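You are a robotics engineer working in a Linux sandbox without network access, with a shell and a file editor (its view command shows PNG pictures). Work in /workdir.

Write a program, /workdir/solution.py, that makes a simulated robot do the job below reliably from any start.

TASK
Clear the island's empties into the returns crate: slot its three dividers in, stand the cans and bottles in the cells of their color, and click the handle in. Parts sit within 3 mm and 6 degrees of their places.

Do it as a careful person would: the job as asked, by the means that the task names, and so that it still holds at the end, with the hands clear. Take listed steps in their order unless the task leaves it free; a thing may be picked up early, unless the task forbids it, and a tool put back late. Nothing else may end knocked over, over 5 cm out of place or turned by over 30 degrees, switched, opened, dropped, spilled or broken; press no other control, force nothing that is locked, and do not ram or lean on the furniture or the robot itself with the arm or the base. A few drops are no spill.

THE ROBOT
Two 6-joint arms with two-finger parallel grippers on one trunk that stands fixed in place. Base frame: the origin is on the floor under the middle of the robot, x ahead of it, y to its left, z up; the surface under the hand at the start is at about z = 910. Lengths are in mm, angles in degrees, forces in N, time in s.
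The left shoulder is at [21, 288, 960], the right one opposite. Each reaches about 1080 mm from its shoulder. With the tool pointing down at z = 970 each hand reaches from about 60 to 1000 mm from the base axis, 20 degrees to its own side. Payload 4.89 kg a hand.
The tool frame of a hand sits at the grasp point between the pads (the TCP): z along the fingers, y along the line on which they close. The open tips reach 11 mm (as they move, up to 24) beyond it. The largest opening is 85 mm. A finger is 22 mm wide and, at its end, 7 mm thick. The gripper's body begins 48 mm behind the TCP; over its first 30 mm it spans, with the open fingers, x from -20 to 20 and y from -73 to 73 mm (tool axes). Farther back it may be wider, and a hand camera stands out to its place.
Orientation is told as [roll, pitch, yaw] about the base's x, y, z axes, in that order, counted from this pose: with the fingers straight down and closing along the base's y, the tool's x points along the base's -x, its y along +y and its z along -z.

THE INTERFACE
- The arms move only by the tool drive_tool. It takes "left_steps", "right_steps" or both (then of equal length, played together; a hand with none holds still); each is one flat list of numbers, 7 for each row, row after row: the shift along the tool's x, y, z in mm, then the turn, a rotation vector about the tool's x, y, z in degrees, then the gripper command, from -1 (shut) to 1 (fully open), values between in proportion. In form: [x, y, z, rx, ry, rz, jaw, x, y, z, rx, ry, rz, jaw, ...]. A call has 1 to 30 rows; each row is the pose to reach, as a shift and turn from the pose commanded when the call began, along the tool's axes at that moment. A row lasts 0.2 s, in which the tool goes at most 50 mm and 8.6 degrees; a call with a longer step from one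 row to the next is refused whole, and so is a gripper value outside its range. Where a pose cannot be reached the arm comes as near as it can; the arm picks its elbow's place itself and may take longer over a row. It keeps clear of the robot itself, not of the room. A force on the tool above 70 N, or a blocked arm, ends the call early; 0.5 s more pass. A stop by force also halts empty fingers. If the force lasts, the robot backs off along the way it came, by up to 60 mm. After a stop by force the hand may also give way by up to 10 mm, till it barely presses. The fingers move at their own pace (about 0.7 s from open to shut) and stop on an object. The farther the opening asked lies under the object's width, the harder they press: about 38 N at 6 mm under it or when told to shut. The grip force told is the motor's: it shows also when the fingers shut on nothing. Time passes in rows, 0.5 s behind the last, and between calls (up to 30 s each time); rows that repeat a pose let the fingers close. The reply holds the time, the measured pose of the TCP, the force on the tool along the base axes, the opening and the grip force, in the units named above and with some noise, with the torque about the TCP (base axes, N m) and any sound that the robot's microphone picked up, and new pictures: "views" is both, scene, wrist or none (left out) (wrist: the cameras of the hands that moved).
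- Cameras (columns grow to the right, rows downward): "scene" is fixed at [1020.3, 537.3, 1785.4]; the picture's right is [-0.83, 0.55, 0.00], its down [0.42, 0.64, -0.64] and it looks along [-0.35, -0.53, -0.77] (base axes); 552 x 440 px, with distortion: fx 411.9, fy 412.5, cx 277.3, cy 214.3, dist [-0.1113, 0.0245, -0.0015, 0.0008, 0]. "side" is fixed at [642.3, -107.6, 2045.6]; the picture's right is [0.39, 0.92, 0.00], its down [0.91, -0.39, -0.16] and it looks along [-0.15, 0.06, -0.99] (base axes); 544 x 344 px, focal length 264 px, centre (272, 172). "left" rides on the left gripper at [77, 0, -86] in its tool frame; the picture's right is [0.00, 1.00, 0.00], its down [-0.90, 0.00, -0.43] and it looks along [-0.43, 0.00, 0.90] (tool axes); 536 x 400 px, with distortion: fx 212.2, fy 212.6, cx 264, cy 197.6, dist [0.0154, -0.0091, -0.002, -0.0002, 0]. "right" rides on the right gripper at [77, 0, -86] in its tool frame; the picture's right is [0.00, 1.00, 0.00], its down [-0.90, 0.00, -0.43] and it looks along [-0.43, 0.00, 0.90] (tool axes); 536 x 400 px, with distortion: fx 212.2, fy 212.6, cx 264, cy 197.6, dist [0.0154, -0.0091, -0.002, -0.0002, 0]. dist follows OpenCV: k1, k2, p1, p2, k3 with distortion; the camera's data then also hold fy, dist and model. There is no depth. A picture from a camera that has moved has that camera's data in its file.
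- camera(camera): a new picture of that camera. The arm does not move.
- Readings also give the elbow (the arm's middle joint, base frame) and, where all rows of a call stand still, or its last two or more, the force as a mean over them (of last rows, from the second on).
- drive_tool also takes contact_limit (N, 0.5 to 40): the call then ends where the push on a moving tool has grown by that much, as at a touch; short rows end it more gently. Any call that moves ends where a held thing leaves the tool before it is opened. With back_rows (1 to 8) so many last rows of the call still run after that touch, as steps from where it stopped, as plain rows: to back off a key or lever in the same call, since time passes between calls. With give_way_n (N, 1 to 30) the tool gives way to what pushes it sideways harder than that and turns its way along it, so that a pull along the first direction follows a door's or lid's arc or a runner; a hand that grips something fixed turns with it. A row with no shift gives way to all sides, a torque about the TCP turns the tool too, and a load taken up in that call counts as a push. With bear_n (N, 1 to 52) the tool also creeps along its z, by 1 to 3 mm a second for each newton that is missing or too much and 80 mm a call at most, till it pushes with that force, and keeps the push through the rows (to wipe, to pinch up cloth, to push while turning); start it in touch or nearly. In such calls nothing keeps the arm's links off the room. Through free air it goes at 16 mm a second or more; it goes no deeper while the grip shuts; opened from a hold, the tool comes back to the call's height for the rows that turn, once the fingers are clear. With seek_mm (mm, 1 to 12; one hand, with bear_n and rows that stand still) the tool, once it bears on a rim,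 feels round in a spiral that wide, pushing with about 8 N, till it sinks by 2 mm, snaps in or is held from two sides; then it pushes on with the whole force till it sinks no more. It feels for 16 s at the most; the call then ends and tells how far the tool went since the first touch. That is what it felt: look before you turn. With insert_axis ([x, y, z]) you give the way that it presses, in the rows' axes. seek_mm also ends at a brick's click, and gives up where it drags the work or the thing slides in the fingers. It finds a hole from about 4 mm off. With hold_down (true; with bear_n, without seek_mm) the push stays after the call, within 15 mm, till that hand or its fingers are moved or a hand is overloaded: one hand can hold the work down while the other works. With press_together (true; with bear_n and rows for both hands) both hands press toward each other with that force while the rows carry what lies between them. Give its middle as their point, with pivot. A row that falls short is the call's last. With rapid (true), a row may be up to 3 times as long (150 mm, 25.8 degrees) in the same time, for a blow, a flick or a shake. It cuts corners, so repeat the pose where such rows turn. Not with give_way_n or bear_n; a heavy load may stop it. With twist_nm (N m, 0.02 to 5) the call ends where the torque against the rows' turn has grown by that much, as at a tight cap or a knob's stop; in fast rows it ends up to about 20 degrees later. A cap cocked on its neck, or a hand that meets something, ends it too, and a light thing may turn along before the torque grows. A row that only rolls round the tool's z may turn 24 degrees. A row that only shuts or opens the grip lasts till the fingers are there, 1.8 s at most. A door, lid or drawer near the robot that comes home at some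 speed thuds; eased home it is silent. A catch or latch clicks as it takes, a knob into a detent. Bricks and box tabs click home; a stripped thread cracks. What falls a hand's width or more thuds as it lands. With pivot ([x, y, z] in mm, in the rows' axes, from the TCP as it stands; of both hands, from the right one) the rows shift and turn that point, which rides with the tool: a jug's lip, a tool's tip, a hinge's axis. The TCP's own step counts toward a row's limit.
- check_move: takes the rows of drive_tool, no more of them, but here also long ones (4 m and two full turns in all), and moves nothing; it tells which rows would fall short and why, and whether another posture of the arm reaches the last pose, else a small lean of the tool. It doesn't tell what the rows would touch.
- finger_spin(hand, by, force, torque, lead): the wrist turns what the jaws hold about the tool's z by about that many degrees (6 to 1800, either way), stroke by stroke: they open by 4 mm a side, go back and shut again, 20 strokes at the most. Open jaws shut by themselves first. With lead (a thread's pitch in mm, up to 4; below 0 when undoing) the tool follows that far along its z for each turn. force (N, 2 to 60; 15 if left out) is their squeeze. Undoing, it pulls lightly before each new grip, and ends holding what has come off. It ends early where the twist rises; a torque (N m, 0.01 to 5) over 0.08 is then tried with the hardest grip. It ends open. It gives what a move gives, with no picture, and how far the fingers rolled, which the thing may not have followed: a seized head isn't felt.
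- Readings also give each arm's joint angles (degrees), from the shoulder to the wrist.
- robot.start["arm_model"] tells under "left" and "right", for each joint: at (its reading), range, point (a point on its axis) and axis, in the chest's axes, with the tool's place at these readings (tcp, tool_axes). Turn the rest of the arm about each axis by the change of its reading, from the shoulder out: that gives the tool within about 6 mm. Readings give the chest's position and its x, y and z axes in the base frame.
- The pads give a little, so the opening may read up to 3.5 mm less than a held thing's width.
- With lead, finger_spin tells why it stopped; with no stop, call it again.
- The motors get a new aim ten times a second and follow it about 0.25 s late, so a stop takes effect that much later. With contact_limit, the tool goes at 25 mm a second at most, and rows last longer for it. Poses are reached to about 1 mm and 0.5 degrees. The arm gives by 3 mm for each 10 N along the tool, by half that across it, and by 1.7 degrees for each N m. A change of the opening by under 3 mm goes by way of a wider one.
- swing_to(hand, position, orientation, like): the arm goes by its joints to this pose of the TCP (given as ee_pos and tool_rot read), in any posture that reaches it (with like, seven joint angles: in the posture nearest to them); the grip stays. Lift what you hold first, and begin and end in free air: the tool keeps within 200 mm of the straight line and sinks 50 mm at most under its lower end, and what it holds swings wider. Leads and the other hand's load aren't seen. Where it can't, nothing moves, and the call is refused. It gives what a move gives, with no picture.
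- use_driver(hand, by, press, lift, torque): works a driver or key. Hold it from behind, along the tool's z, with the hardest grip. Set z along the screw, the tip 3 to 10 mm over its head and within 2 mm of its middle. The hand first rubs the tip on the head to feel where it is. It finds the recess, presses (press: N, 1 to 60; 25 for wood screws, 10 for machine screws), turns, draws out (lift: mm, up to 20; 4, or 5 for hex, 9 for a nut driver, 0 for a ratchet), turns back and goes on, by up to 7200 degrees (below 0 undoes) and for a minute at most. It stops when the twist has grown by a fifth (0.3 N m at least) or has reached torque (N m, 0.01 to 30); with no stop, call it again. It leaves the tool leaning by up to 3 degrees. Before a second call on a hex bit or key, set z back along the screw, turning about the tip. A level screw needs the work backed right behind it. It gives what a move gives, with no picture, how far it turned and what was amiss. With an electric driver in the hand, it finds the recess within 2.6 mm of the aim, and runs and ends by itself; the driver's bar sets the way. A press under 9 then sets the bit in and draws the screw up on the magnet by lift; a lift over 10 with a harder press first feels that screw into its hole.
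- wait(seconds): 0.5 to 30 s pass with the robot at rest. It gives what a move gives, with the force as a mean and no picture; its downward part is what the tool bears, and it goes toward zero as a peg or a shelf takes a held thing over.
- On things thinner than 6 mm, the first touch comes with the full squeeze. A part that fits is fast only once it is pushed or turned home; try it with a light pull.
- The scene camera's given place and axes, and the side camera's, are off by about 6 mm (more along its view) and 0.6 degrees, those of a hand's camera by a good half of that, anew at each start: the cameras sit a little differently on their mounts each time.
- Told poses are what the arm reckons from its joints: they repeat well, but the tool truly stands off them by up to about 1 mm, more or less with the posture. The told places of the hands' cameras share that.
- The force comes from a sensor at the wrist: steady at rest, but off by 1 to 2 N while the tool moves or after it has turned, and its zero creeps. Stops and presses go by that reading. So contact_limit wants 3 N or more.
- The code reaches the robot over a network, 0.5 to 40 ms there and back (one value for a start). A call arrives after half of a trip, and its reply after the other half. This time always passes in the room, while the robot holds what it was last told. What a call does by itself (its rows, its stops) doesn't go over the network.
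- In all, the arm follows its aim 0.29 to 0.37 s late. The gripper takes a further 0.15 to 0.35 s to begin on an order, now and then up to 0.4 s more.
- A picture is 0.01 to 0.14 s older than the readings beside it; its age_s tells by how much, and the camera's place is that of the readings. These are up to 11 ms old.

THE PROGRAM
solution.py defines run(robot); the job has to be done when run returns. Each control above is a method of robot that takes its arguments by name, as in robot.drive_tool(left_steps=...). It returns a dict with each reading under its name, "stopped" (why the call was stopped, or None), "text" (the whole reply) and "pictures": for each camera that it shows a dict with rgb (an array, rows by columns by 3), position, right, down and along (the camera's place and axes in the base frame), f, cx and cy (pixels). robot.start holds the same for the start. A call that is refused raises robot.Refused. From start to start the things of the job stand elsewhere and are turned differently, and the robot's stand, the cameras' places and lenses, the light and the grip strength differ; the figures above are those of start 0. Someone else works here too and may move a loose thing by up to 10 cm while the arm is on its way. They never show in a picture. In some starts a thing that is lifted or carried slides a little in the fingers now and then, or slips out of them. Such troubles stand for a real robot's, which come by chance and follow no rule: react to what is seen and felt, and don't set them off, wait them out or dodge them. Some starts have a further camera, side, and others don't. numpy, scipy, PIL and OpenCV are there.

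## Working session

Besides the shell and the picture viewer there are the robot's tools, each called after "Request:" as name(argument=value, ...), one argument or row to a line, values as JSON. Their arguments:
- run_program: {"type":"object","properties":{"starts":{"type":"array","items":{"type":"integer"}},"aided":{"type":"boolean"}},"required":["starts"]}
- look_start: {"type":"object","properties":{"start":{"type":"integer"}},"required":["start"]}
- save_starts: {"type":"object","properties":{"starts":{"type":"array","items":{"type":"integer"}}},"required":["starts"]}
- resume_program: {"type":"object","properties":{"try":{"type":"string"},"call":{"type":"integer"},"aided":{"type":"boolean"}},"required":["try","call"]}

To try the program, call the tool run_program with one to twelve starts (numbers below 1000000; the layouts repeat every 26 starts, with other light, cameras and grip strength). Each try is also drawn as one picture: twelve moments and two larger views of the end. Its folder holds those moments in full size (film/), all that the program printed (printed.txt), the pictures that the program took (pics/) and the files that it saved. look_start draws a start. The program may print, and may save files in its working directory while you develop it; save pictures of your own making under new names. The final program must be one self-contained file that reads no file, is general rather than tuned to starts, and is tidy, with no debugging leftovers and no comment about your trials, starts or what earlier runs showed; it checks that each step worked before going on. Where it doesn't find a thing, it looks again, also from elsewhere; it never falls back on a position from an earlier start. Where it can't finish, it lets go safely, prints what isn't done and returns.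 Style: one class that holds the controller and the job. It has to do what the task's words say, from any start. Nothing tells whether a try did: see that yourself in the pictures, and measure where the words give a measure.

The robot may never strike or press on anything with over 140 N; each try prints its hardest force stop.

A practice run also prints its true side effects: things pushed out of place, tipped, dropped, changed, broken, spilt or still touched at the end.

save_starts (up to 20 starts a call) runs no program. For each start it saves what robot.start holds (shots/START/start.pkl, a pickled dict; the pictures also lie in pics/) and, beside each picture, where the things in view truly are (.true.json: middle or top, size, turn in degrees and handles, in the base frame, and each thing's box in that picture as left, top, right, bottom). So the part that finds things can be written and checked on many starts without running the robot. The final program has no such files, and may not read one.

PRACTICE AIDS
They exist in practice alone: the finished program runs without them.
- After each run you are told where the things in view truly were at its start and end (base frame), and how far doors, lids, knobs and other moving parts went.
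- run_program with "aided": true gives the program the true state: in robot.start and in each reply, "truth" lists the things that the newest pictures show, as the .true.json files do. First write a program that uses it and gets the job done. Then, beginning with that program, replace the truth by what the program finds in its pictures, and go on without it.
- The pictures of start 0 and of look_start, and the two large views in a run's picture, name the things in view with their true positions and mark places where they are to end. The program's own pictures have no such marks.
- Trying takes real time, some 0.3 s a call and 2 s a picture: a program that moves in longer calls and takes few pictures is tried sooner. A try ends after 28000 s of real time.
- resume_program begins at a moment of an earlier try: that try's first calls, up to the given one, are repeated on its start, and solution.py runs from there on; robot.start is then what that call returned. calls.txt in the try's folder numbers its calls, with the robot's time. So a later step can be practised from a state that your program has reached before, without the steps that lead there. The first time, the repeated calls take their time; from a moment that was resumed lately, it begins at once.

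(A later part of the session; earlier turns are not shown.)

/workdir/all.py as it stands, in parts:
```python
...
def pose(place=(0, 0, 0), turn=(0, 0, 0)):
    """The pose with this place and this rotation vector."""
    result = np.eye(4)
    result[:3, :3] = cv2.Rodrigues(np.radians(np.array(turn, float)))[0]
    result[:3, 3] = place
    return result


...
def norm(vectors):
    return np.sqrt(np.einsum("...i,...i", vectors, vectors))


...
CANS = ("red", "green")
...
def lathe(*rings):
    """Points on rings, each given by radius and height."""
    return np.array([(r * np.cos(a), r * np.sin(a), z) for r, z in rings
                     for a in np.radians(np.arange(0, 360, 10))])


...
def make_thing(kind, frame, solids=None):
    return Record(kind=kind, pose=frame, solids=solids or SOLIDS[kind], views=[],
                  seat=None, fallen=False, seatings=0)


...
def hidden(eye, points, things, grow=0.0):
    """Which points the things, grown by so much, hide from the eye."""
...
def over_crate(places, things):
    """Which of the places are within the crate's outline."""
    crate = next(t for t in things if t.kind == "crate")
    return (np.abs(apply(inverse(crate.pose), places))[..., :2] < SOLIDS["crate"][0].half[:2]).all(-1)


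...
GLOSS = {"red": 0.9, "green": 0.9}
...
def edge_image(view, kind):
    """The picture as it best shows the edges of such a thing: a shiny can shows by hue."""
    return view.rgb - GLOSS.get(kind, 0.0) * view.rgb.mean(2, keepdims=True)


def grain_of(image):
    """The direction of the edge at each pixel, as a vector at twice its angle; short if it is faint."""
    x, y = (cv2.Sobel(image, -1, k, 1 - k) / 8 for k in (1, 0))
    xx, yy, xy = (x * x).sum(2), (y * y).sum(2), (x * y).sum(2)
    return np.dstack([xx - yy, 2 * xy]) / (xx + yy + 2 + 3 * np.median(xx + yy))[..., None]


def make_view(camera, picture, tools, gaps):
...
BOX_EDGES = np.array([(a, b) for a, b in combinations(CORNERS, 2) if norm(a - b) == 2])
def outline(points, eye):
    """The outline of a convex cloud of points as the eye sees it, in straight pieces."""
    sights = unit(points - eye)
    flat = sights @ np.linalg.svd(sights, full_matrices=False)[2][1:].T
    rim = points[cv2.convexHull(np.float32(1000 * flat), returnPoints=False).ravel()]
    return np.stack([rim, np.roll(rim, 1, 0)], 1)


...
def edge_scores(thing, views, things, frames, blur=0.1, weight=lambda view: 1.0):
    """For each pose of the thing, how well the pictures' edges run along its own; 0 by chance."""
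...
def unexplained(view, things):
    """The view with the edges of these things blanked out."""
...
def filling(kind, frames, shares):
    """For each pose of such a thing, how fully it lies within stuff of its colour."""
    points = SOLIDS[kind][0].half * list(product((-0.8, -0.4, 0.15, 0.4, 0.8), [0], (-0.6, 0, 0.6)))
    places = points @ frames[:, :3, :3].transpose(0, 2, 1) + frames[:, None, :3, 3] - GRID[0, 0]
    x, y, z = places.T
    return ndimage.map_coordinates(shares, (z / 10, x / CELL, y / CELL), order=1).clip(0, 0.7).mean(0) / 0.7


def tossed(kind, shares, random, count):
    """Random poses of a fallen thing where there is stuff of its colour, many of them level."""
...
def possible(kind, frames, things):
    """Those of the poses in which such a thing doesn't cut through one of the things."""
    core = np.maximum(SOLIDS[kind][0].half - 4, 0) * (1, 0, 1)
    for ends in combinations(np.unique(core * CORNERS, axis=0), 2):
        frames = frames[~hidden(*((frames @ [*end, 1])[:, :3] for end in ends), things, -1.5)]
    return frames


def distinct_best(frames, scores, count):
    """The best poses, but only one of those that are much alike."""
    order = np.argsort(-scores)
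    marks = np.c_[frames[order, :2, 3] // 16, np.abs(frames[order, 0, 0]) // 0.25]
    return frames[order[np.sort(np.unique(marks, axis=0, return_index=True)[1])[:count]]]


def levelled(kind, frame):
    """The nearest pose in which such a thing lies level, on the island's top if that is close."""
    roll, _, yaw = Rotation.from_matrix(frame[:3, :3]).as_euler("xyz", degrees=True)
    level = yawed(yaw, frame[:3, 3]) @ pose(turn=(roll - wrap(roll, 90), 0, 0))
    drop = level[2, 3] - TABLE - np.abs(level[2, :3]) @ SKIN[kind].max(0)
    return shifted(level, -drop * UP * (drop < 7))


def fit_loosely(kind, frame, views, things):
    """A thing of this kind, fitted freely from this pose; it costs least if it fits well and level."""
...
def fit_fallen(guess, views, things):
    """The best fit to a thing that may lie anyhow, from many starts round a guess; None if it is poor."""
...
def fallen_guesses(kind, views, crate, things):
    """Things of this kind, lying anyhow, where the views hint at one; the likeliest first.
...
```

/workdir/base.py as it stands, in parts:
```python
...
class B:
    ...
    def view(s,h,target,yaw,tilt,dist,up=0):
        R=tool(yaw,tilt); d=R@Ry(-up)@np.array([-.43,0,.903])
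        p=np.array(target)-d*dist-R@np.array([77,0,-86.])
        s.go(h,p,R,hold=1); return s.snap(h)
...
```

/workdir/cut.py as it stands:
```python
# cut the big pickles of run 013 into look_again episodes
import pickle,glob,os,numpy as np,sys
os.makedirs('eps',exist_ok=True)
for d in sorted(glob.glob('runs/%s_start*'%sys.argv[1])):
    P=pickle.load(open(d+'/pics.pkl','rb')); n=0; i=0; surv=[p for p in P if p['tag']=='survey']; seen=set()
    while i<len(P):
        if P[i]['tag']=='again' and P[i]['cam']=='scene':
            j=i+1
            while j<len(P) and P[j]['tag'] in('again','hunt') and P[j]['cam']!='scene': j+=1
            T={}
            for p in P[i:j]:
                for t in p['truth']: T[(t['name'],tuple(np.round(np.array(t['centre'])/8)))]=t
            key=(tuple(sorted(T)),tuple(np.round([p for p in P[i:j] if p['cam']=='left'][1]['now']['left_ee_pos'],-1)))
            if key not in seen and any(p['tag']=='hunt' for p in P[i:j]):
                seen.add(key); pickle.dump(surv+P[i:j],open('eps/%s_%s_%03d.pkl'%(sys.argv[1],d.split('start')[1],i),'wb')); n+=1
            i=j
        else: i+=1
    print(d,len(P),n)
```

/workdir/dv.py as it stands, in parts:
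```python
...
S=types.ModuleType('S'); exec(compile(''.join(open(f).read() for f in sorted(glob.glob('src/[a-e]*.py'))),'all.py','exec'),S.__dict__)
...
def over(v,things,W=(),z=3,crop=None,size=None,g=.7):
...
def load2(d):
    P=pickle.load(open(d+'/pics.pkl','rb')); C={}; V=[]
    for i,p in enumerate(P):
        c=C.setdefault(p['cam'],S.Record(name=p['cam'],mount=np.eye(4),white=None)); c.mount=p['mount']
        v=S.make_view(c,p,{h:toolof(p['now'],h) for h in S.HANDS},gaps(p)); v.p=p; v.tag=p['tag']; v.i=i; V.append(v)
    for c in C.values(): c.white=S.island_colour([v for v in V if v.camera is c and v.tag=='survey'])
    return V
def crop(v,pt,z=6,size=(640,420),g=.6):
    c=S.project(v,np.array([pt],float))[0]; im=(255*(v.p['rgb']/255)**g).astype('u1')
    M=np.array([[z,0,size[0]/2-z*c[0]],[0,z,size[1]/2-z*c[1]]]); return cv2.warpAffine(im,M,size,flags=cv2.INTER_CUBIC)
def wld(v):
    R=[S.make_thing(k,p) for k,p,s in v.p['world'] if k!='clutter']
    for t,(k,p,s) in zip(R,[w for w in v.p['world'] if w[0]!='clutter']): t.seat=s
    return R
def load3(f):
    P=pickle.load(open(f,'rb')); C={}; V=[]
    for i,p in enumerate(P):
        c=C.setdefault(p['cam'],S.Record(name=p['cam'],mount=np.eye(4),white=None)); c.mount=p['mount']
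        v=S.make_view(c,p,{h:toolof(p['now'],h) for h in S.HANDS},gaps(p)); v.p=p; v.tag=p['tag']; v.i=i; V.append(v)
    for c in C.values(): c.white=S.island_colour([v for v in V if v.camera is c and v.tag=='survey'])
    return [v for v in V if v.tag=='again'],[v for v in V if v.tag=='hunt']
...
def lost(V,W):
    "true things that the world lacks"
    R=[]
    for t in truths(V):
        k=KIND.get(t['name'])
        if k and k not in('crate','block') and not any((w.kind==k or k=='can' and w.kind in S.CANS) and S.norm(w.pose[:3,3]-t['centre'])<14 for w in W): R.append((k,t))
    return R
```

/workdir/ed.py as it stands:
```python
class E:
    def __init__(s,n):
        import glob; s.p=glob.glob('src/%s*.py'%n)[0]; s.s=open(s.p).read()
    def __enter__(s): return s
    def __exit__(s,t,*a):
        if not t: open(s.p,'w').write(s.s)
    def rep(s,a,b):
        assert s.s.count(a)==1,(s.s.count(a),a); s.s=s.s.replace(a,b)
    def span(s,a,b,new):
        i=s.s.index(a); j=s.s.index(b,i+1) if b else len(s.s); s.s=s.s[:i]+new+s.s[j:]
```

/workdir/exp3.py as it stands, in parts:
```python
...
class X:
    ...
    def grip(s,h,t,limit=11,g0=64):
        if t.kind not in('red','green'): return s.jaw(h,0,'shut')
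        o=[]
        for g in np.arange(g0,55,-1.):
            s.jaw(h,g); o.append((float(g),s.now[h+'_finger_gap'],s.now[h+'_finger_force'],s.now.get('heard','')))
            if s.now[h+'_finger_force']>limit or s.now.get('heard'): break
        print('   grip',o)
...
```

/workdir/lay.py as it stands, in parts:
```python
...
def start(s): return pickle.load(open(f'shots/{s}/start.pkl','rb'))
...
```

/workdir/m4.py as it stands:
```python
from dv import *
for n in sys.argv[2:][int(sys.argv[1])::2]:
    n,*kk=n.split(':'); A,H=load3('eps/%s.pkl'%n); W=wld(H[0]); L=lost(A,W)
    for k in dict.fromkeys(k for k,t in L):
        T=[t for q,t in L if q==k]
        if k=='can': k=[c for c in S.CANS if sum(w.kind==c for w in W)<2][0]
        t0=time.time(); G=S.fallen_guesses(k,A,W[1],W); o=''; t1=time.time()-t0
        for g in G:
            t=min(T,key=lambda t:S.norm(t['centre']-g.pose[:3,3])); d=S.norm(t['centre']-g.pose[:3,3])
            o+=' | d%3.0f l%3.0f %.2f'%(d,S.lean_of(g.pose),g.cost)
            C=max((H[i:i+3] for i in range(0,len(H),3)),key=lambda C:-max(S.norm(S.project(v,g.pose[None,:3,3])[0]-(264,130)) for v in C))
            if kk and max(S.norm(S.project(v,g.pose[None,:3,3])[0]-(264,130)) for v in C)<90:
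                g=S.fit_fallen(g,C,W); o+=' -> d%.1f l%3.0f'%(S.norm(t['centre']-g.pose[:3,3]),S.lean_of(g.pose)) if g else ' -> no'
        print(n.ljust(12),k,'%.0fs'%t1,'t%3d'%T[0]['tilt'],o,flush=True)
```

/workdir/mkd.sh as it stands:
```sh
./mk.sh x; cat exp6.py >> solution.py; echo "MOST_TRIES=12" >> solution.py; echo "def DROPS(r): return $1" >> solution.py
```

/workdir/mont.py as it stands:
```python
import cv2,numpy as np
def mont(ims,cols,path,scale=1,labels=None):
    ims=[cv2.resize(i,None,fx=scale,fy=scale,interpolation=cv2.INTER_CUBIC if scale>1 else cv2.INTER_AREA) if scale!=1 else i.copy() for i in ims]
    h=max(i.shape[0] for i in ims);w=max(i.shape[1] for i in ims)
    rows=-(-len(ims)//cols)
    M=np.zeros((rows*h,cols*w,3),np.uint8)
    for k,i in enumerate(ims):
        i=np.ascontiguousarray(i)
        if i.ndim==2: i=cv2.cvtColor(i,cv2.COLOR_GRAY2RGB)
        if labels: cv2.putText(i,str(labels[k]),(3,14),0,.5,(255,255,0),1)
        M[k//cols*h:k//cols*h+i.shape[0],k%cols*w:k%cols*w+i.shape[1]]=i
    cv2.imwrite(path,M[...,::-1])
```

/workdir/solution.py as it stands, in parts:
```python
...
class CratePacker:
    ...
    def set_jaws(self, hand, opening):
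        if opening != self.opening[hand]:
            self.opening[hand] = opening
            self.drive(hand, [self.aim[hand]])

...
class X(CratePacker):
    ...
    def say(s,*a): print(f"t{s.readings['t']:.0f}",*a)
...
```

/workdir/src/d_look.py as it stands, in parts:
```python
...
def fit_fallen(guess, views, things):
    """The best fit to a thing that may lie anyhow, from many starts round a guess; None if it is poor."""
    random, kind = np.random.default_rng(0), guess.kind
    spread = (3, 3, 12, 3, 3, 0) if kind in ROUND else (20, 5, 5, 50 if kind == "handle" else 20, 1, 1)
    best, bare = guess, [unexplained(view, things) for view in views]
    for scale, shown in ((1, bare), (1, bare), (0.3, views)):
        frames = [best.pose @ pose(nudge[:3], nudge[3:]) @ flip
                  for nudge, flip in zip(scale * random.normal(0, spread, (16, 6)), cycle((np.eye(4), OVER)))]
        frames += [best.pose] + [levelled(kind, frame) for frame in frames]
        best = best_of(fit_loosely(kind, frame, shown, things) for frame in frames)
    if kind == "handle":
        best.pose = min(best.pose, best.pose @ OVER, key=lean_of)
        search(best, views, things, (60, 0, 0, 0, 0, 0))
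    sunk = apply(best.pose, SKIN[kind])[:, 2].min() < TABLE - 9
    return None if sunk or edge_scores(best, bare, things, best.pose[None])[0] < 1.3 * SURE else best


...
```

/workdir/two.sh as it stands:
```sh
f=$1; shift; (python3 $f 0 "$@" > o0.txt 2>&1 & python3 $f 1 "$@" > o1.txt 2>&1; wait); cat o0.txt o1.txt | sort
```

```bash
cd /workdir && grep -a -B6 -A32 'held thing left' runs/019_start6/printed.txt | cut -c1-200 | head -60; for s in 201 21 175; do grep -a -B3 'EVENT.*held thing left' runs/019_start$s/printed.txt | cut -c1-250; done
cat > n9.py <<'E'
from dv import *
V=load2('runs/019_start6')
ims=[crop(v,(860,265,943),z=4,size=(520,400)) for v in V[78:81]+[v for v in V[81:92] if v.tag in('inspect','near')]]
print([(v.i,v.tag) for v in V[45:92]])
ims+=[ims[0]*0]*6; cv2.imwrite('v/a.png',np.vstack([np.hstack(ims[:3]),np.hstack(ims[3:6])])[...,::-1])
E
python3 n9.py
```

```text
t407    crate True 0.65 #35 moved 0.1 crate off [-0.8  0.1  0. ] -0.0 tilt 0/0 
t407    DONE 1 mis 1.2 green off [ 0.3 -0.1  0. ] 0.0 tilt 0/0
t418    inspect True 0.79 #36 moved 0.8 red off [ 0.3 -0.2  0. ] 0.0 tilt 0/0
t418 TAKE red left tilt 15 x 0 cant 0 cost 15 seat 0 cpu 88
t427    near True 0.84 #37 moved 0.3 red off [ 0.  -0.3  0. ] 0.0 tilt 0/0
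t436    grip 64.0 5.2 True
t442    l hover EVENT stopped in row 11 (left hand): the held thing left the tool; the commanded pose is now the thud   err [-39.8 293.2 122.7] at [ 743.9  331.1 1219.7] F [0.8, 0.5, 0.4] gap 62.4 0.1
Looking again: the left hand didn't arrive: stopped in row 11 (left hand): the held thing left the tool; the commanded pose is now the measured one.
t443 AGAIN ()
t469    crate True 0.65 #41 moved 1.1 crate off [-1.2 -0.8  0. ] -0.1 tilt 0/0 
t469 stock isl(270,-500) cra(739,115) blo(684,-195) lon(739,115) sho(736,154) sho(741,75) red(931,79) gre(778,117) gre(699,113) bot(404,61) bot(437,-176) han(899,-177) clu(100,-700)
t606 HUNT red 9 False
t606 stock isl(270,-500) cra(739,115) blo(684,-195) lon(739,115) sho(736,154) sho(741,75) red(931,79) gre(778,117) gre(699,113) bot(404,61) bot(437,-176) han(899,-177) clu(100,-700)
t636    inspect True 0.82 #55 moved 1.0 red off [ 0.7 -0.   0. ] 0.0 tilt 0/0
t636 TAKE red left tilt 30 x 0 cant 0 cost 24 seat 0 cpu 213
t644    near True 0.76 #56 moved 0.3 red off [0.4 0.  0. ] 0.0 tilt 0/0
t653    grip 64.8 9.4 True
t660    crate True 0.35 #57 moved 1.0 crate off [-0.3 -0.4  0. ] -0.2 tilt 0/0 red off [ 0.   0.5 -0.6] 0.0 tilt 0/0
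t671    crate True 0.44 #58 moved 0.3 crate off [-0.4 -0.1  0. ] -0.1 tilt 0/0 
t671    DONE 0 mis 0.3 red off [-0.3  0.7  0. ] 0.0 tilt 0/0
t690    inspect True 0.63 #59 moved 1.0 bottle off [-0.2 -0.1  0. ] 0.0 tilt 0/0
t690 TAKE bottle left tilt -15 x 2 cant 0 cost 2 seat 0 cpu 242
t710    near True 0.68 #60 moved 0.2 bottle off [-0.3 -0.4  0. ] 0.0 tilt 0/0
t716    grip 30.0 37.9 True
t737    crate True 0.67 #61 moved 0.5 crate off [-0.9 -0.1  0. ] -0.1 tilt 0/0 bottle off [-1.6 -0.6  0.4] 0.0 tilt 1/0
t747    crate True 0.67 #62 moved 0.3 crate off [-0.6 -0.3  0. ] -0.1 tilt 0/0 
t747    DONE 0 mis 1.8 bottle off [-1.  -0.6  0. ] 0.0 tilt 0/0
t755    inspect True 0.59 #63 moved 1.0 bottle off [-0.  -0.6  0. ] 0.0 tilt 0/0
t755 TAKE bottle left tilt 0 x 0 cant 0 cost 2 seat 1 cpu 253
t763    near True 0.69 #64 moved 0.3 bottle off [ 0.1 -0.2  0. ] 0.0 tilt 0/0
t770    grip 30.0 37.7 True
t780    crate True 0.58 #65 moved 0.2 crate off [-0.6 -0.1  0. ] -0.1 tilt 0/0 bottle off [-0.5  0.2  0.1] 0.0 tilt 0/0
t790    crate True 0.55 #66 moved 0.1 crate off [-0.6 -0.2  0. ] -0.0 tilt 0/0 
t790    DONE 1 mis 0.7 bottle off [-0.8 -0.3  0. ] 0.0 tilt 0/0
t790 AGAIN ('crate', 'green', 'red', 'bottle')
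t818    crate True 0.54 #67 moved 1.0 crate off [-0.9 -1.1  0. ] -0.0 tilt 0/0 
t818 stock isl(270,-500) cra(738,114) blo(684,-194) lon(738,114) sho(736,154) sho(740,75) red(782,37) gre(778,116) gre(699,112) bot(774,195) bot(695,191) han(899,-176) clu(100,-700)
t903 HUNT red 6 ('red off [0.  0.5 5.5] 0.0 tilt 90/88 !!!!', array([857.6, 268.8, 941.4]), ['0.43 #78', '0.23 #79', '0.37 #80'])
t973 stock isl(270,-500) cra(738,114) blo(684,-194) lon(738,114) sho(736,154) sho(740,75) red(782,37) gre(778,116) gre(699,112) bot(774,195) bot(695,191) han(899,-176) red(857,268) clu(100,-700)
t973 TAKE red left tilt 45 x 0 cant 0 cost 39 seat None cpu 359
t1042 FLIP
t1056    GAUGE [ 1.  -0.1  0.9] [ 0.  -0.2 -0. ] handle off [-0.1 -0.3 -1.1] -0.1 tilt 35/145 !!!! #76
t1080    grip 12.0 28.9 True
t1091    r shut EVENT stopped in row 11 (right hand): the held thing left the tool; the commanded pose is now th thud, thud, thud   err [-96.  -64.1 173.3] at [ 531.1   25.9 1146.4] F [-2.4, -2.5, 0.3] gap 0.0 22.9
t858    crate True 0.68 #73 moved 0.3 crate off [0.3 0.3 0. ] 0.2 tilt 0/0 handle off [-1.3 -0.2 -2. ] 0.1 tilt 174/6 !!!!
t872    click False [0.1, 0.8, -1.3]
t886    GAUGE [ 0.3 -0.   0. ] [ 0.  -0.2 -0.1] handle off [-1.  -0.2  1.7] 0.1 tilt 151/151 #75
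t895    l hover EVENT stopped in row 24 (left hand): the held thing left the tool; the commanded pose is now the thud, thud   err [-2.4 -0.9  1.1] at [ 470.4   20.9 1301.5] F [2.5, 0.2, 2.8] gap 0.0 19.2
t1209    GAUGE [-1.4 -0.1  0.4] [-0.  -0.2  0. ] handle off [ 1.   0.  -0.2] -0.4 tilt 144/36 !!!! #92
t1219    crate True 0.53 #93 moved 0.5 crate off [-1.3 -0.9 -1. ] -0.1 tilt 0/0 handle off [ 0.8 -0.3  0.8] -0.2 tilt 174/6 !!!!
t1234    click False [0.0, -0.8, -0.4]
t1242    l gauge EVENT stopped in row 22 (left hand): the held thing left the tool; the commanded pose is now the thud, thud   err [0.6 0.7 1. ] at [ 460.5    8.7 1312.5] F [4.9, 4.1, -4.3] gap 0.0 16.0
--
t1322 TAKE handle left tilt -30 x 10 cant 0 cost 14 seat 0 cpu 340
t1356    near True 0.72 #105 moved 0.8 handle off [-0.1 -0.2  0.5] -0.4 tilt 0/3 !!!!
t1363    grip 12.0 21.5 True
t1367    l hover EVENT stopped in row 8 (left hand): the held thing left the tool; the commanded pose is now the  None   err [-207.1  -89.5 -103.9] at [ 646.1  110.9 1082. ] F [-2.0, -2.2, 1.9] gap 0.0 18.0
[(45, 'again'), (46, 'hunt'), (47, 'hunt'), (48, 'hunt'), (49, 'hunt'), (50, 'hunt'), (51, 'hunt'), (52, 'hunt'), (53, 'hunt'), (54, 'hunt'), (55, 'inspect'), (56, 'near'), (57, 'hover'), (58, 'done'), (59, 'inspect'), (60, 'near'), (61, 'hover'), (62, 'done'), (63, 'inspect'), (64, 'near'), (65, 'hover'), (66, 'done'), (67, 'again'), (68, 'again'), (69, 'again'), (70, 'again'), (71, 'again'), (72, 'again'), (73, 'again'), (74, 'again'), (75, 'hunt'), (76, 'hunt'), (77, 'hunt'), (78, 'hunt'), (79, 'hunt'), (80, 'hunt'), (81, 'hunt'), (82, 'hunt'), (83, 'hunt'), (84, 'hunt'), (85, 'hunt'), (86, 'hunt'), (87, 'near'), (88, 'inspect'), (89, 'near'), (90, 'hover'), (91, 'done')]
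```

View /workdir/v/a.png

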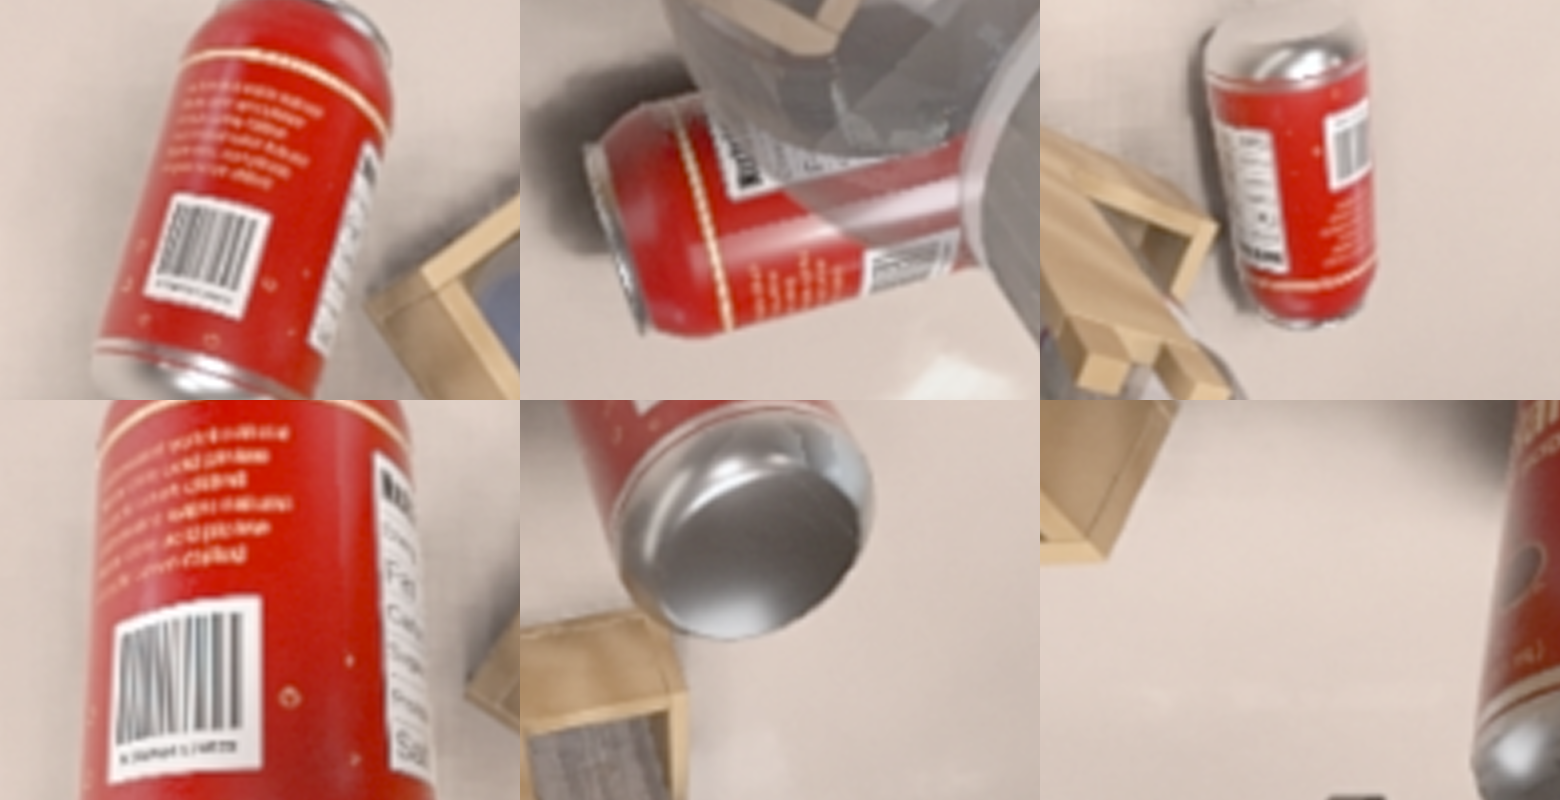

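```bash
cd /workdir && python3 cut.py 019; ls eps | grep 019; cat > n10.py <<'E'
from dv import *
import cProfile,pstats
A,H=load3(sorted(glob.glob('eps/019_6_*'))[1]); W=wld(H[0])
def prof(f):
    p=cProfile.Profile(); r=p.runcall(f); s=pstats.Stats(p); 
    for k,v in sorted(s.stats.items(),key=lambda kv:-kv[1][3])[:17]: print('  %-22s n%7d own %.1f cum %.1f'%(k[2][:22],v[1],v[2],v[3]))
    return r
G=prof(lambda:S.fallen_guesses('red',A,W[1],W)); print([(g.pose[:3,3],g.cost) for g in G])
g=min(G,key=lambda g:S.norm(g.pose[:3,3]-(860,265,943)))
r=prof(lambda:S.fit_fallen(g,H[3:6],W)); print(r and r.pose)
E
python3 n10.py
```

```text
runs/019_start175 120 2
runs/019_start201 169 3
runs/019_start21 92 1
runs/019_start6 114 2
019_175_094.pkl
019_175_106.pkl
019_201_077.pkl
019_201_100.pkl
019_201_123.pkl
019_21_076.pkl
019_6_038.pkl
019_6_067.pkl
  <lambda>               n      1 own 0.0 cum 41.6
  fallen_guesses         n      1 own 0.0 cum 41.6
  evolve                 n      4 own 0.0 cum 35.7
  edge_scores            n     91 own 6.2 cum 26.6
  <method 'reduce' of 'n n  34137 own 10.9 cum 10.9
  hidden                 n   1800 own 0.0 cum 9.6
  possible               n     28 own 0.0 cum 9.5
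  passage                n   8872 own 1.0 cum 8.9
  grain_of               n    680 own 0.8 cum 7.8
  in_picture             n    920 own 1.1 cum 7.4
  project                n   4608 own 5.8 cum 6.2
  <method 'sum' of 'nump n  13038 own 0.0 cum 5.7
  _sum                   n  13038 own 0.0 cum 5.7
  sort                   n   8900 own 0.0 cum 4.3
  <method 'sort' of 'num n   8928 own 4.2 cum 4.2
  edge_image             n    920 own 0.6 cum 3.1
  _mean                  n   1785 own 0.2 cum 2.6
[(array([559.17,  95.43, 962.69]), np.float64(-0.3253803841756328)), (array([859.85, 260.23, 953.49]), np.float64(-0.308594769016274)), (array([554.8 , 100.31, 971.52]), np.float64(-0.26214666650267193))]
  <lambda>               n      1 own 0.0 cum 13.8
  fit_fallen             n      1 own 0.0 cum 13.8
  best_of                n      3 own 0.0 cum 13.7
  cheapest               n      3 own 0.0 cum 13.7
  <built-in method built n    102 own 0.0 cum 13.7
  <genexpr>              n    102 own 0.0 cum 13.7
  <genexpr>              n    102 own 0.0 cum 13.7
  fit_loosely            n     99 own 0.0 cum 13.7
  refine                 n     99 own 0.1 cum 7.8
  <method 'reduce' of 'n n  81244 own 7.2 cum 7.2
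  edge_image             n   1785 own 1.1 cum 5.9
  edge_scores            n    100 own 0.2 cum 5.8
  nearest_edges          n   1485 own 0.2 cum 5.8
  _mean                  n   2382 own 0.2 cum 4.8
  <method 'mean' of 'num n   2082 own 0.0 cum 4.8
  grain_of               n    300 own 0.3 cum 3.4
  <method 'sum' of 'nump n  35232 own 0.0 cum 2.4
[[ -0.77   0.     0.64 850.87]
 [ -0.64  -0.    -0.77 276.96]
 [ -0.    -1.     0.   941.77]
 [  0.     0.     0.     1.  ]]
```

```bash
cd /workdir && python3 - <<'E'
import sys; sys.path.insert(0,'.')
from ed import E
with E('a') as e:
    e.rep('''    ends = np.sort([(-half - origin) / rays, (half - origin) / rays], 0)
''','''    ends = (np.multiply.outer((-1, 1), np.copysign(half, rays)) - origin) / rays
''')
    e.rep('''    return np.maximum(ends[1].min(1).clip(0, 1) - ends[0].max(1).clip(0, 1), 0) * norm(rays)
''','''    first, last = reduce(np.maximum, ends[0].T, 0), reduce(np.minimum, ends[1].T, 1)
    return np.maximum(last - first, 0) * norm(rays)
''')
    e.rep('from functools import partial','from functools import partial, reduce')
with E('c') as e:
    e.span('def edge_image(','def make_view(','''def edges_of(view, kind):
    """The picture as it best shows the edges of such a thing (a shiny can shows by hue), and its grain.

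    The grain is the direction of the edge at each pixel, as a vector at twice its angle; short if faint.
    """
    gloss = GLOSS.get(kind, 0.0)
    if gloss not in view.edges:
        image = view.rgb - gloss * view.rgb.mean(2, keepdims=True)
        x, y = (cv2.Sobel(image, -1, k, 1 - k) / 8 for k in (1, 0))
        xx, yy, xy = (x * x).sum(2), (y * y).sum(2), (x * y).sum(2)
        grain = np.dstack([xx - yy, 2 * xy]) / (xx + yy + 2 + 3 * np.median(xx + yy))[..., None]
        view.edges[gloss] = Record(image=image, grain=grain)
    return view.edges[gloss]


''')
    e.rep("tool=tools.get(camera.name),\n","tool=tools.get(camera.name), edges={},\n")
with E('d_f') as e:
    e.rep("(1, -1), edge_image(view, thing.kind)","(1, -1), edges_of(view, thing.kind).image")
    e.rep("grain_of(edge_image(view, thing.kind))","edges_of(view, thing.kind).grain")
with E('d_l') as e:
    e.span('def distinct_best(','def levelled(','''def distinct(frames):
    """The poses, but only the first of those that are much alike."""
    marks = np.c_[frames[:, :2, 3] // 16, np.abs(frames[:, 0, 0]) // 0.25]
    return frames[np.sort(np.unique(marks, axis=0, return_index=True)[1])]


''')
    e.span('def evolve(','def fallen_guesses(','''def ranked(kind, views, shares, things, frames, blur):
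    """The possible ones of these poses, by how well they agree with edges and colours."""
    frames, scores = possible(kind, frames, things), []
    for part in (frames[k:k + 3000] for k in range(0, len(frames), 3000)):
        edges = edge_scores(make_thing(kind, part[0]), views, [], part, blur, partial(breadth, kind, part))
        scores.extend(edges * filling(kind, part, shares) ** 2)
    return frames[np.argsort(scores)[::-1]]


def evolve(frames, rank):
    """A few good poses, bred from the first of these."""
    random = np.random.default_rng(0)
    for count, spread, blur in ((300, 4, 3), (150, 3, 3), (80, 3, 2), (40, 2, 2), (20, 2, 1), (10, 1, 1)):
        best = distinct(frames)[:count]
        nudges = random.normal(0, spread * np.array([1.5, 1, 1, 1.5, 0.7, 0.7]), (6000 // count - 1, 6))
        frames = rank(np.concatenate([best] + [best @ pose(nudge[:3], nudge[3:]) for nudge in nudges]), blur)
    return distinct(frames)[:4]


''')
    e.span('''    pool = np.concatenate([tossed(''','''        searched |=''','''    bare = [unexplained(view, things) for view in views]
    rank = partial(ranked, kind, bare, shares, things)
    pool = rank(np.concatenate([tossed(kind, shares, np.random.default_rng(k), 100000) for k in range(10)]), 4)
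    searched = over_crate(pool[:, :3, 3], things)
    groups = [evolve(pool[searched], rank)]
    for _ in range(3):
        groups.append(evolve(pool[~searched], rank))
''')
E
python3 n10.py 2>&1 | grep -v '^  [<_]'
```

```text
  fallen_guesses         n      1 own 0.0 cum 20.7
  ranked                 n     25 own 0.0 cum 16.3
  edge_scores            n     77 own 5.4 cum 14.1
  in_picture             n    808 own 1.0 cum 6.2
  evolve                 n      4 own 0.0 cum 5.9
  project                n   4496 own 5.0 cum 5.3
  tossed                 n     10 own 1.2 cum 2.2
  hidden                 n   1558 own 0.0 cum 2.2
  possible               n     25 own 0.0 cum 2.1
  passage                n   8278 own 0.8 cum 1.6
  scan                   n      2 own 0.1 cum 1.3
  filling                n     75 own 0.4 cum 1.2
  sample                 n   2224 own 0.0 cum 1.1
  contour                n    704 own 0.3 cum 0.9
  map_coordinates        n     75 own 0.0 cum 0.8
[(array([559.66,  94.02, 961.19]), np.float64(-0.33335465383391466)), (array([860.22, 260.26, 952.67]), np.float64(-0.29191233813650536)), (array([554.8 , 100.31, 971.52]), np.float64(-0.26214666650267193))]
  fit_fallen             n      1 own 0.0 cum 3.2
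  best_of                n      3 own 0.0 cum 3.1
  cheapest               n      3 own 0.0 cum 3.1
  fit_loosely            n     99 own 0.0 cum 3.1
  refine                 n     99 own 0.0 cum 2.1
  contour                n    630 own 0.3 cum 1.4
  edge_scores            n    100 own 0.2 cum 0.9
  misses                 n   6435 own 0.1 cum 0.8
  hidden                 n   1260 own 0.0 cum 0.8
  project                n  21420 own 0.4 cum 0.7
  nearest_edges          n   1485 own 0.1 cum 0.6
  passage                n  19761 own 0.3 cum 0.6
[[ -0.77   0.     0.64 850.84]
 [ -0.64   0.    -0.77 276.99]
 [ -0.    -1.     0.   941.78]
 [  0.     0.     0.     1.  ]]
```

```bash
cd /workdir && cat > n11.py <<'E'
from dv import *
A,H=load3('eps/019_6_067.pkl'); W=wld(H[0]); C=H[3:6]; print(lost(A,W))
T=np.array([[-.77,0,.64,850.8],[-.64,0,-.77,277],[0,-1,0,942],[0,0,0,1]]); T[:3,:3]=S.Rotation.from_matrix(T[:3,:3]).as_matrix()
rows=[]
for P in (T,T@S.pose((0,0,9))@S.OVER):
    g=S.fit_loosely('red',P,C,W); print(g.cost,g.pose[:3,2:].T,[S.edge_scores(g,[v],W,g.pose[None])[0] for v in C+A])
    rows.append(np.hstack([over(v,[g],W,3,g.pose[:3,3],(480,480)) for v in C]))
cv2.imwrite('v/a.png',np.vstack(rows)[...,::-1])
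E
python3 n11.py
```

```text
[('can', {'name': 'soda can', 'centre': [854.0, 273.0, 942.0], 'size': [66.0, 64.0, 122.0], 'yaw': 40.0, 'tilt': 90, 'foot_top_z': [899.0, 985.0]})]
-0.49175951736244594 [[  0.64  -0.77  -0.  ]
 [850.79 277.   941.89]] [np.float64(0.5187580977166214), np.float64(0.5224975793896455), np.float64(0.5084504086001105), np.float64(0.29223601730299936), np.float64(0.5297641355720204), np.float64(0.18907426200119484), np.float64(0.2936524546203271), np.float64(0.3110289338149901), np.float64(0.0), np.float64(0.302524184571677), np.float64(0.19352007778134028)]
-0.4135686285955382 [[ -0.64   0.76   0.03]
 [857.46 268.9  941.51]] [np.float64(0.5028279239016222), np.float64(0.4601509575723373), np.float64(0.43130304236781264), np.float64(0.30406528199986366), np.float64(0.5484397090694321), np.float64(0.34673993681389326), np.float64(0.373271379708869), np.float64(0.38675868360811616), np.float64(0.0), np.float64(0.2531315089968657), np.float64(0.14674755477369555)]
```

View /workdir/v/a.png

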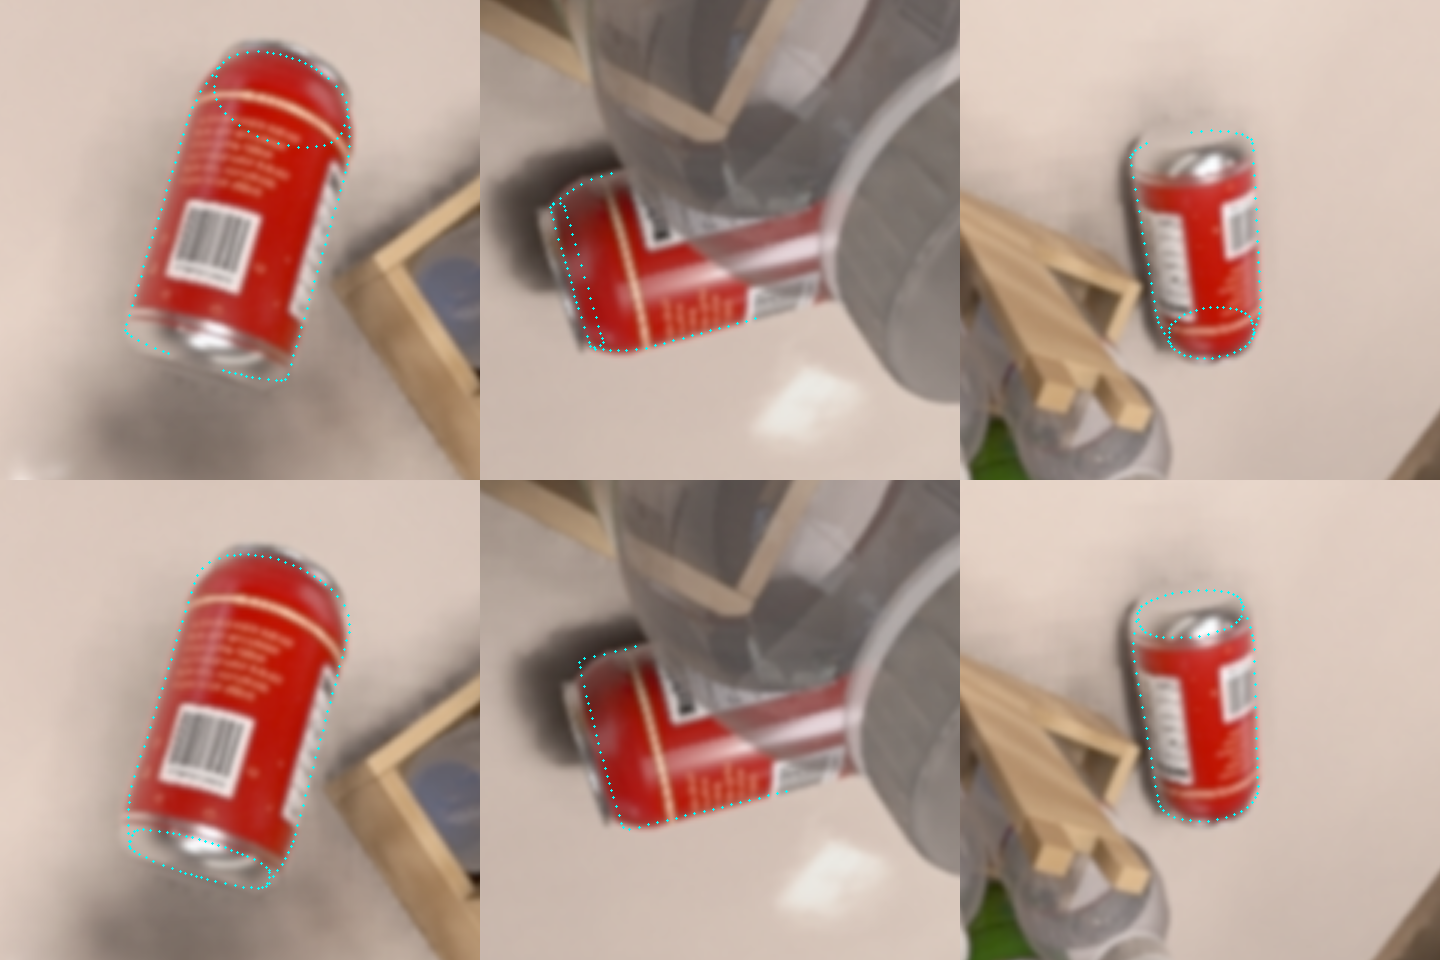

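```bash
cd /workdir && python3 - <<'E'
import sys; sys.path.insert(0,'.')
from ed import E
with E('d_f') as e:
    e.rep('''ROUNDS = {  # convex''','''PAINT = [lathe((32.7, -48), (33, 42), (31.5, 50), (27.3, 56.5)), lathe((32.7, -48))]  # of a lying can
ROUNDS = {  # convex''')
    e.rep('''    edges = np.concatenate([solid.centre + solid.half * BOX_EDGES for solid in boxes]
                           + [outline(points, own_eye) for points in ROUNDS.get(thing.kind, [])])
''','''    rounds = PAINT if thing.kind in CANS and own_eye[2] < 75 else ROUNDS.get(thing.kind, [])
    edges = np.concatenate([solid.centre + solid.half * BOX_EDGES for solid in boxes]
                           + [outline(points, own_eye) for points in rounds])
''')
    e.rep("~hidden(eye, points, [thing] if boxes else [])]","~hidden(eye, points, [thing], 0 if boxes else -3)]")
E
python3 n11.py; sh two.sh m4.py 016_101_038:f 016_101_066:f 016_101_083:f 019_6_038:f 019_6_067:f
```

```text
[('can', {'name': 'soda can', 'centre': [854.0, 273.0, 942.0], 'size': [66.0, 64.0, 122.0], 'yaw': 40.0, 'tilt': 90, 'foot_top_z': [899.0, 985.0]})]
-0.5370954282868428 [[  0.64  -0.77   0.04]
 [853.63 273.39 940.8 ]] [np.float64(0.6348450698742212), np.float64(0.48114679373349517), np.float64(0.5623083138187637), np.float64(0.3438852479172528), np.float64(0.5460136822806302), np.float64(0.4081444007506645), np.float64(0.2611686339680799), np.float64(0.46508479095623745), np.float64(0.0), np.float64(0.44423154319552877), np.float64(0.2704599897682767)]
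-0.39910681287175015 [[ -0.65   0.76   0.04]
 [858.34 268.12 939.72]] [np.float64(0.45412995588068994), np.float64(0.5334022591313247), np.float64(0.42680253368676857), np.float64(0.28077891240139746), np.float64(0.5521476826192967), np.float64(0.328077942501174), np.float64(0.38126600765013), np.float64(0.37078894018284103), np.float64(0.0), np.float64(0.23778553519748816), np.float64(0.16696615259224706)]
016_101_038  red 34s t 90  | d  3 l 91 -0.48 | d286 l  3 -0.28 -> no | d290 l 19 -0.23 -> no
016_101_066  red 33s t 90  | d  3 l 89 -0.48 | d286 l160 -0.33 -> no | d288 l  3 -0.26 -> no
016_101_083  red 21s t 90  | d  7 l 83 -0.43 | d292 l161 -0.30 -> no | d287 l  2 -0.28 -> no
019_6_038    red 21s t 90  | d  3 l 81 -0.37 -> d1.6 l 91 | d354 l154 -0.30 -> no | d344 l  7 -0.24 -> no
019_6_067    red 19s t 90  | d 26 l105 -0.33 -> d0.7 l 92 | d344 l 21 -0.29 -> no | d347 l  7 -0.26 -> no
```

View /workdir/v/a.png

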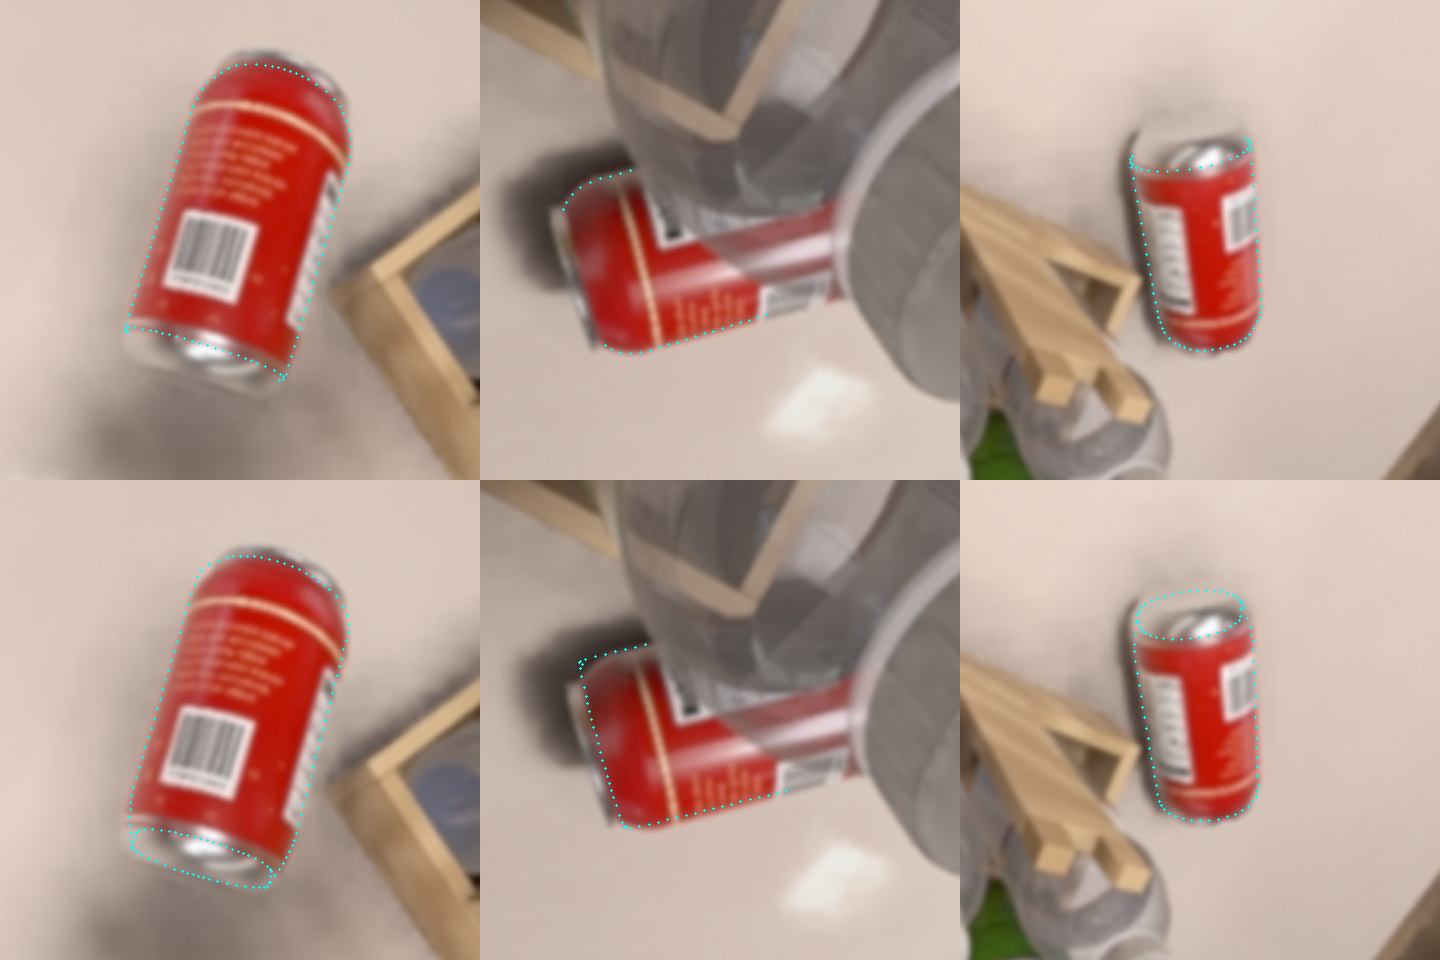

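```bash
cd /workdir && sed -i 's/scale \* random.normal(0, spread, (16, 6))/scale * random.normal(0, spread, (24, 6))/' src/d_look.py && cat > exp6.py <<'E'
# practice only: lets things fall on purpose, to test the recovery
class Y(X):
    def __init__(s,r):
        super().__init__(r); s.rng=np.random.default_rng(int(r.start['pictures']['left']['rgb'].sum())); s.todo=list(DROPS(s.rng)); s.left=None
    def take(s,p):
        super().take(p); s.left=None
        if p.thing.kind in s.todo and not p.thing.fallen: s.todo.remove(p.thing.kind); s.left=s.rng.uniform(0,.9)
    def drive(s,h,P,**k):
        if s.left is not None and s.hold and len(P)>8:
            n=1+int(s.left*(len(P)-6)); s.left=None; super().drive(h,P[:n],**k); o=s.opening[h]; s.say('DROP',s.hold.thing.kind,s.hold.thing.pose[:3,3])
            s.opening[h]=min(85,s.hold.grip.width+8); super().drive(h,P[n:n+6]); s.set_jaws(h,o); return 'dropped'
        return super().drive(h,P,**k)
    def look_again(s,*a):
        s.n=getattr(s,'n',0)+1
        if s.n>6: raise KeyError('enough')
        super().look_again(*a)
X=Y
E
sh mkd.sh "['bottle',str(r.choice(['red','green']))]"; echo 'STAGES=STAGES[:3]' >> solution.py
```

```text
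(no output)
```

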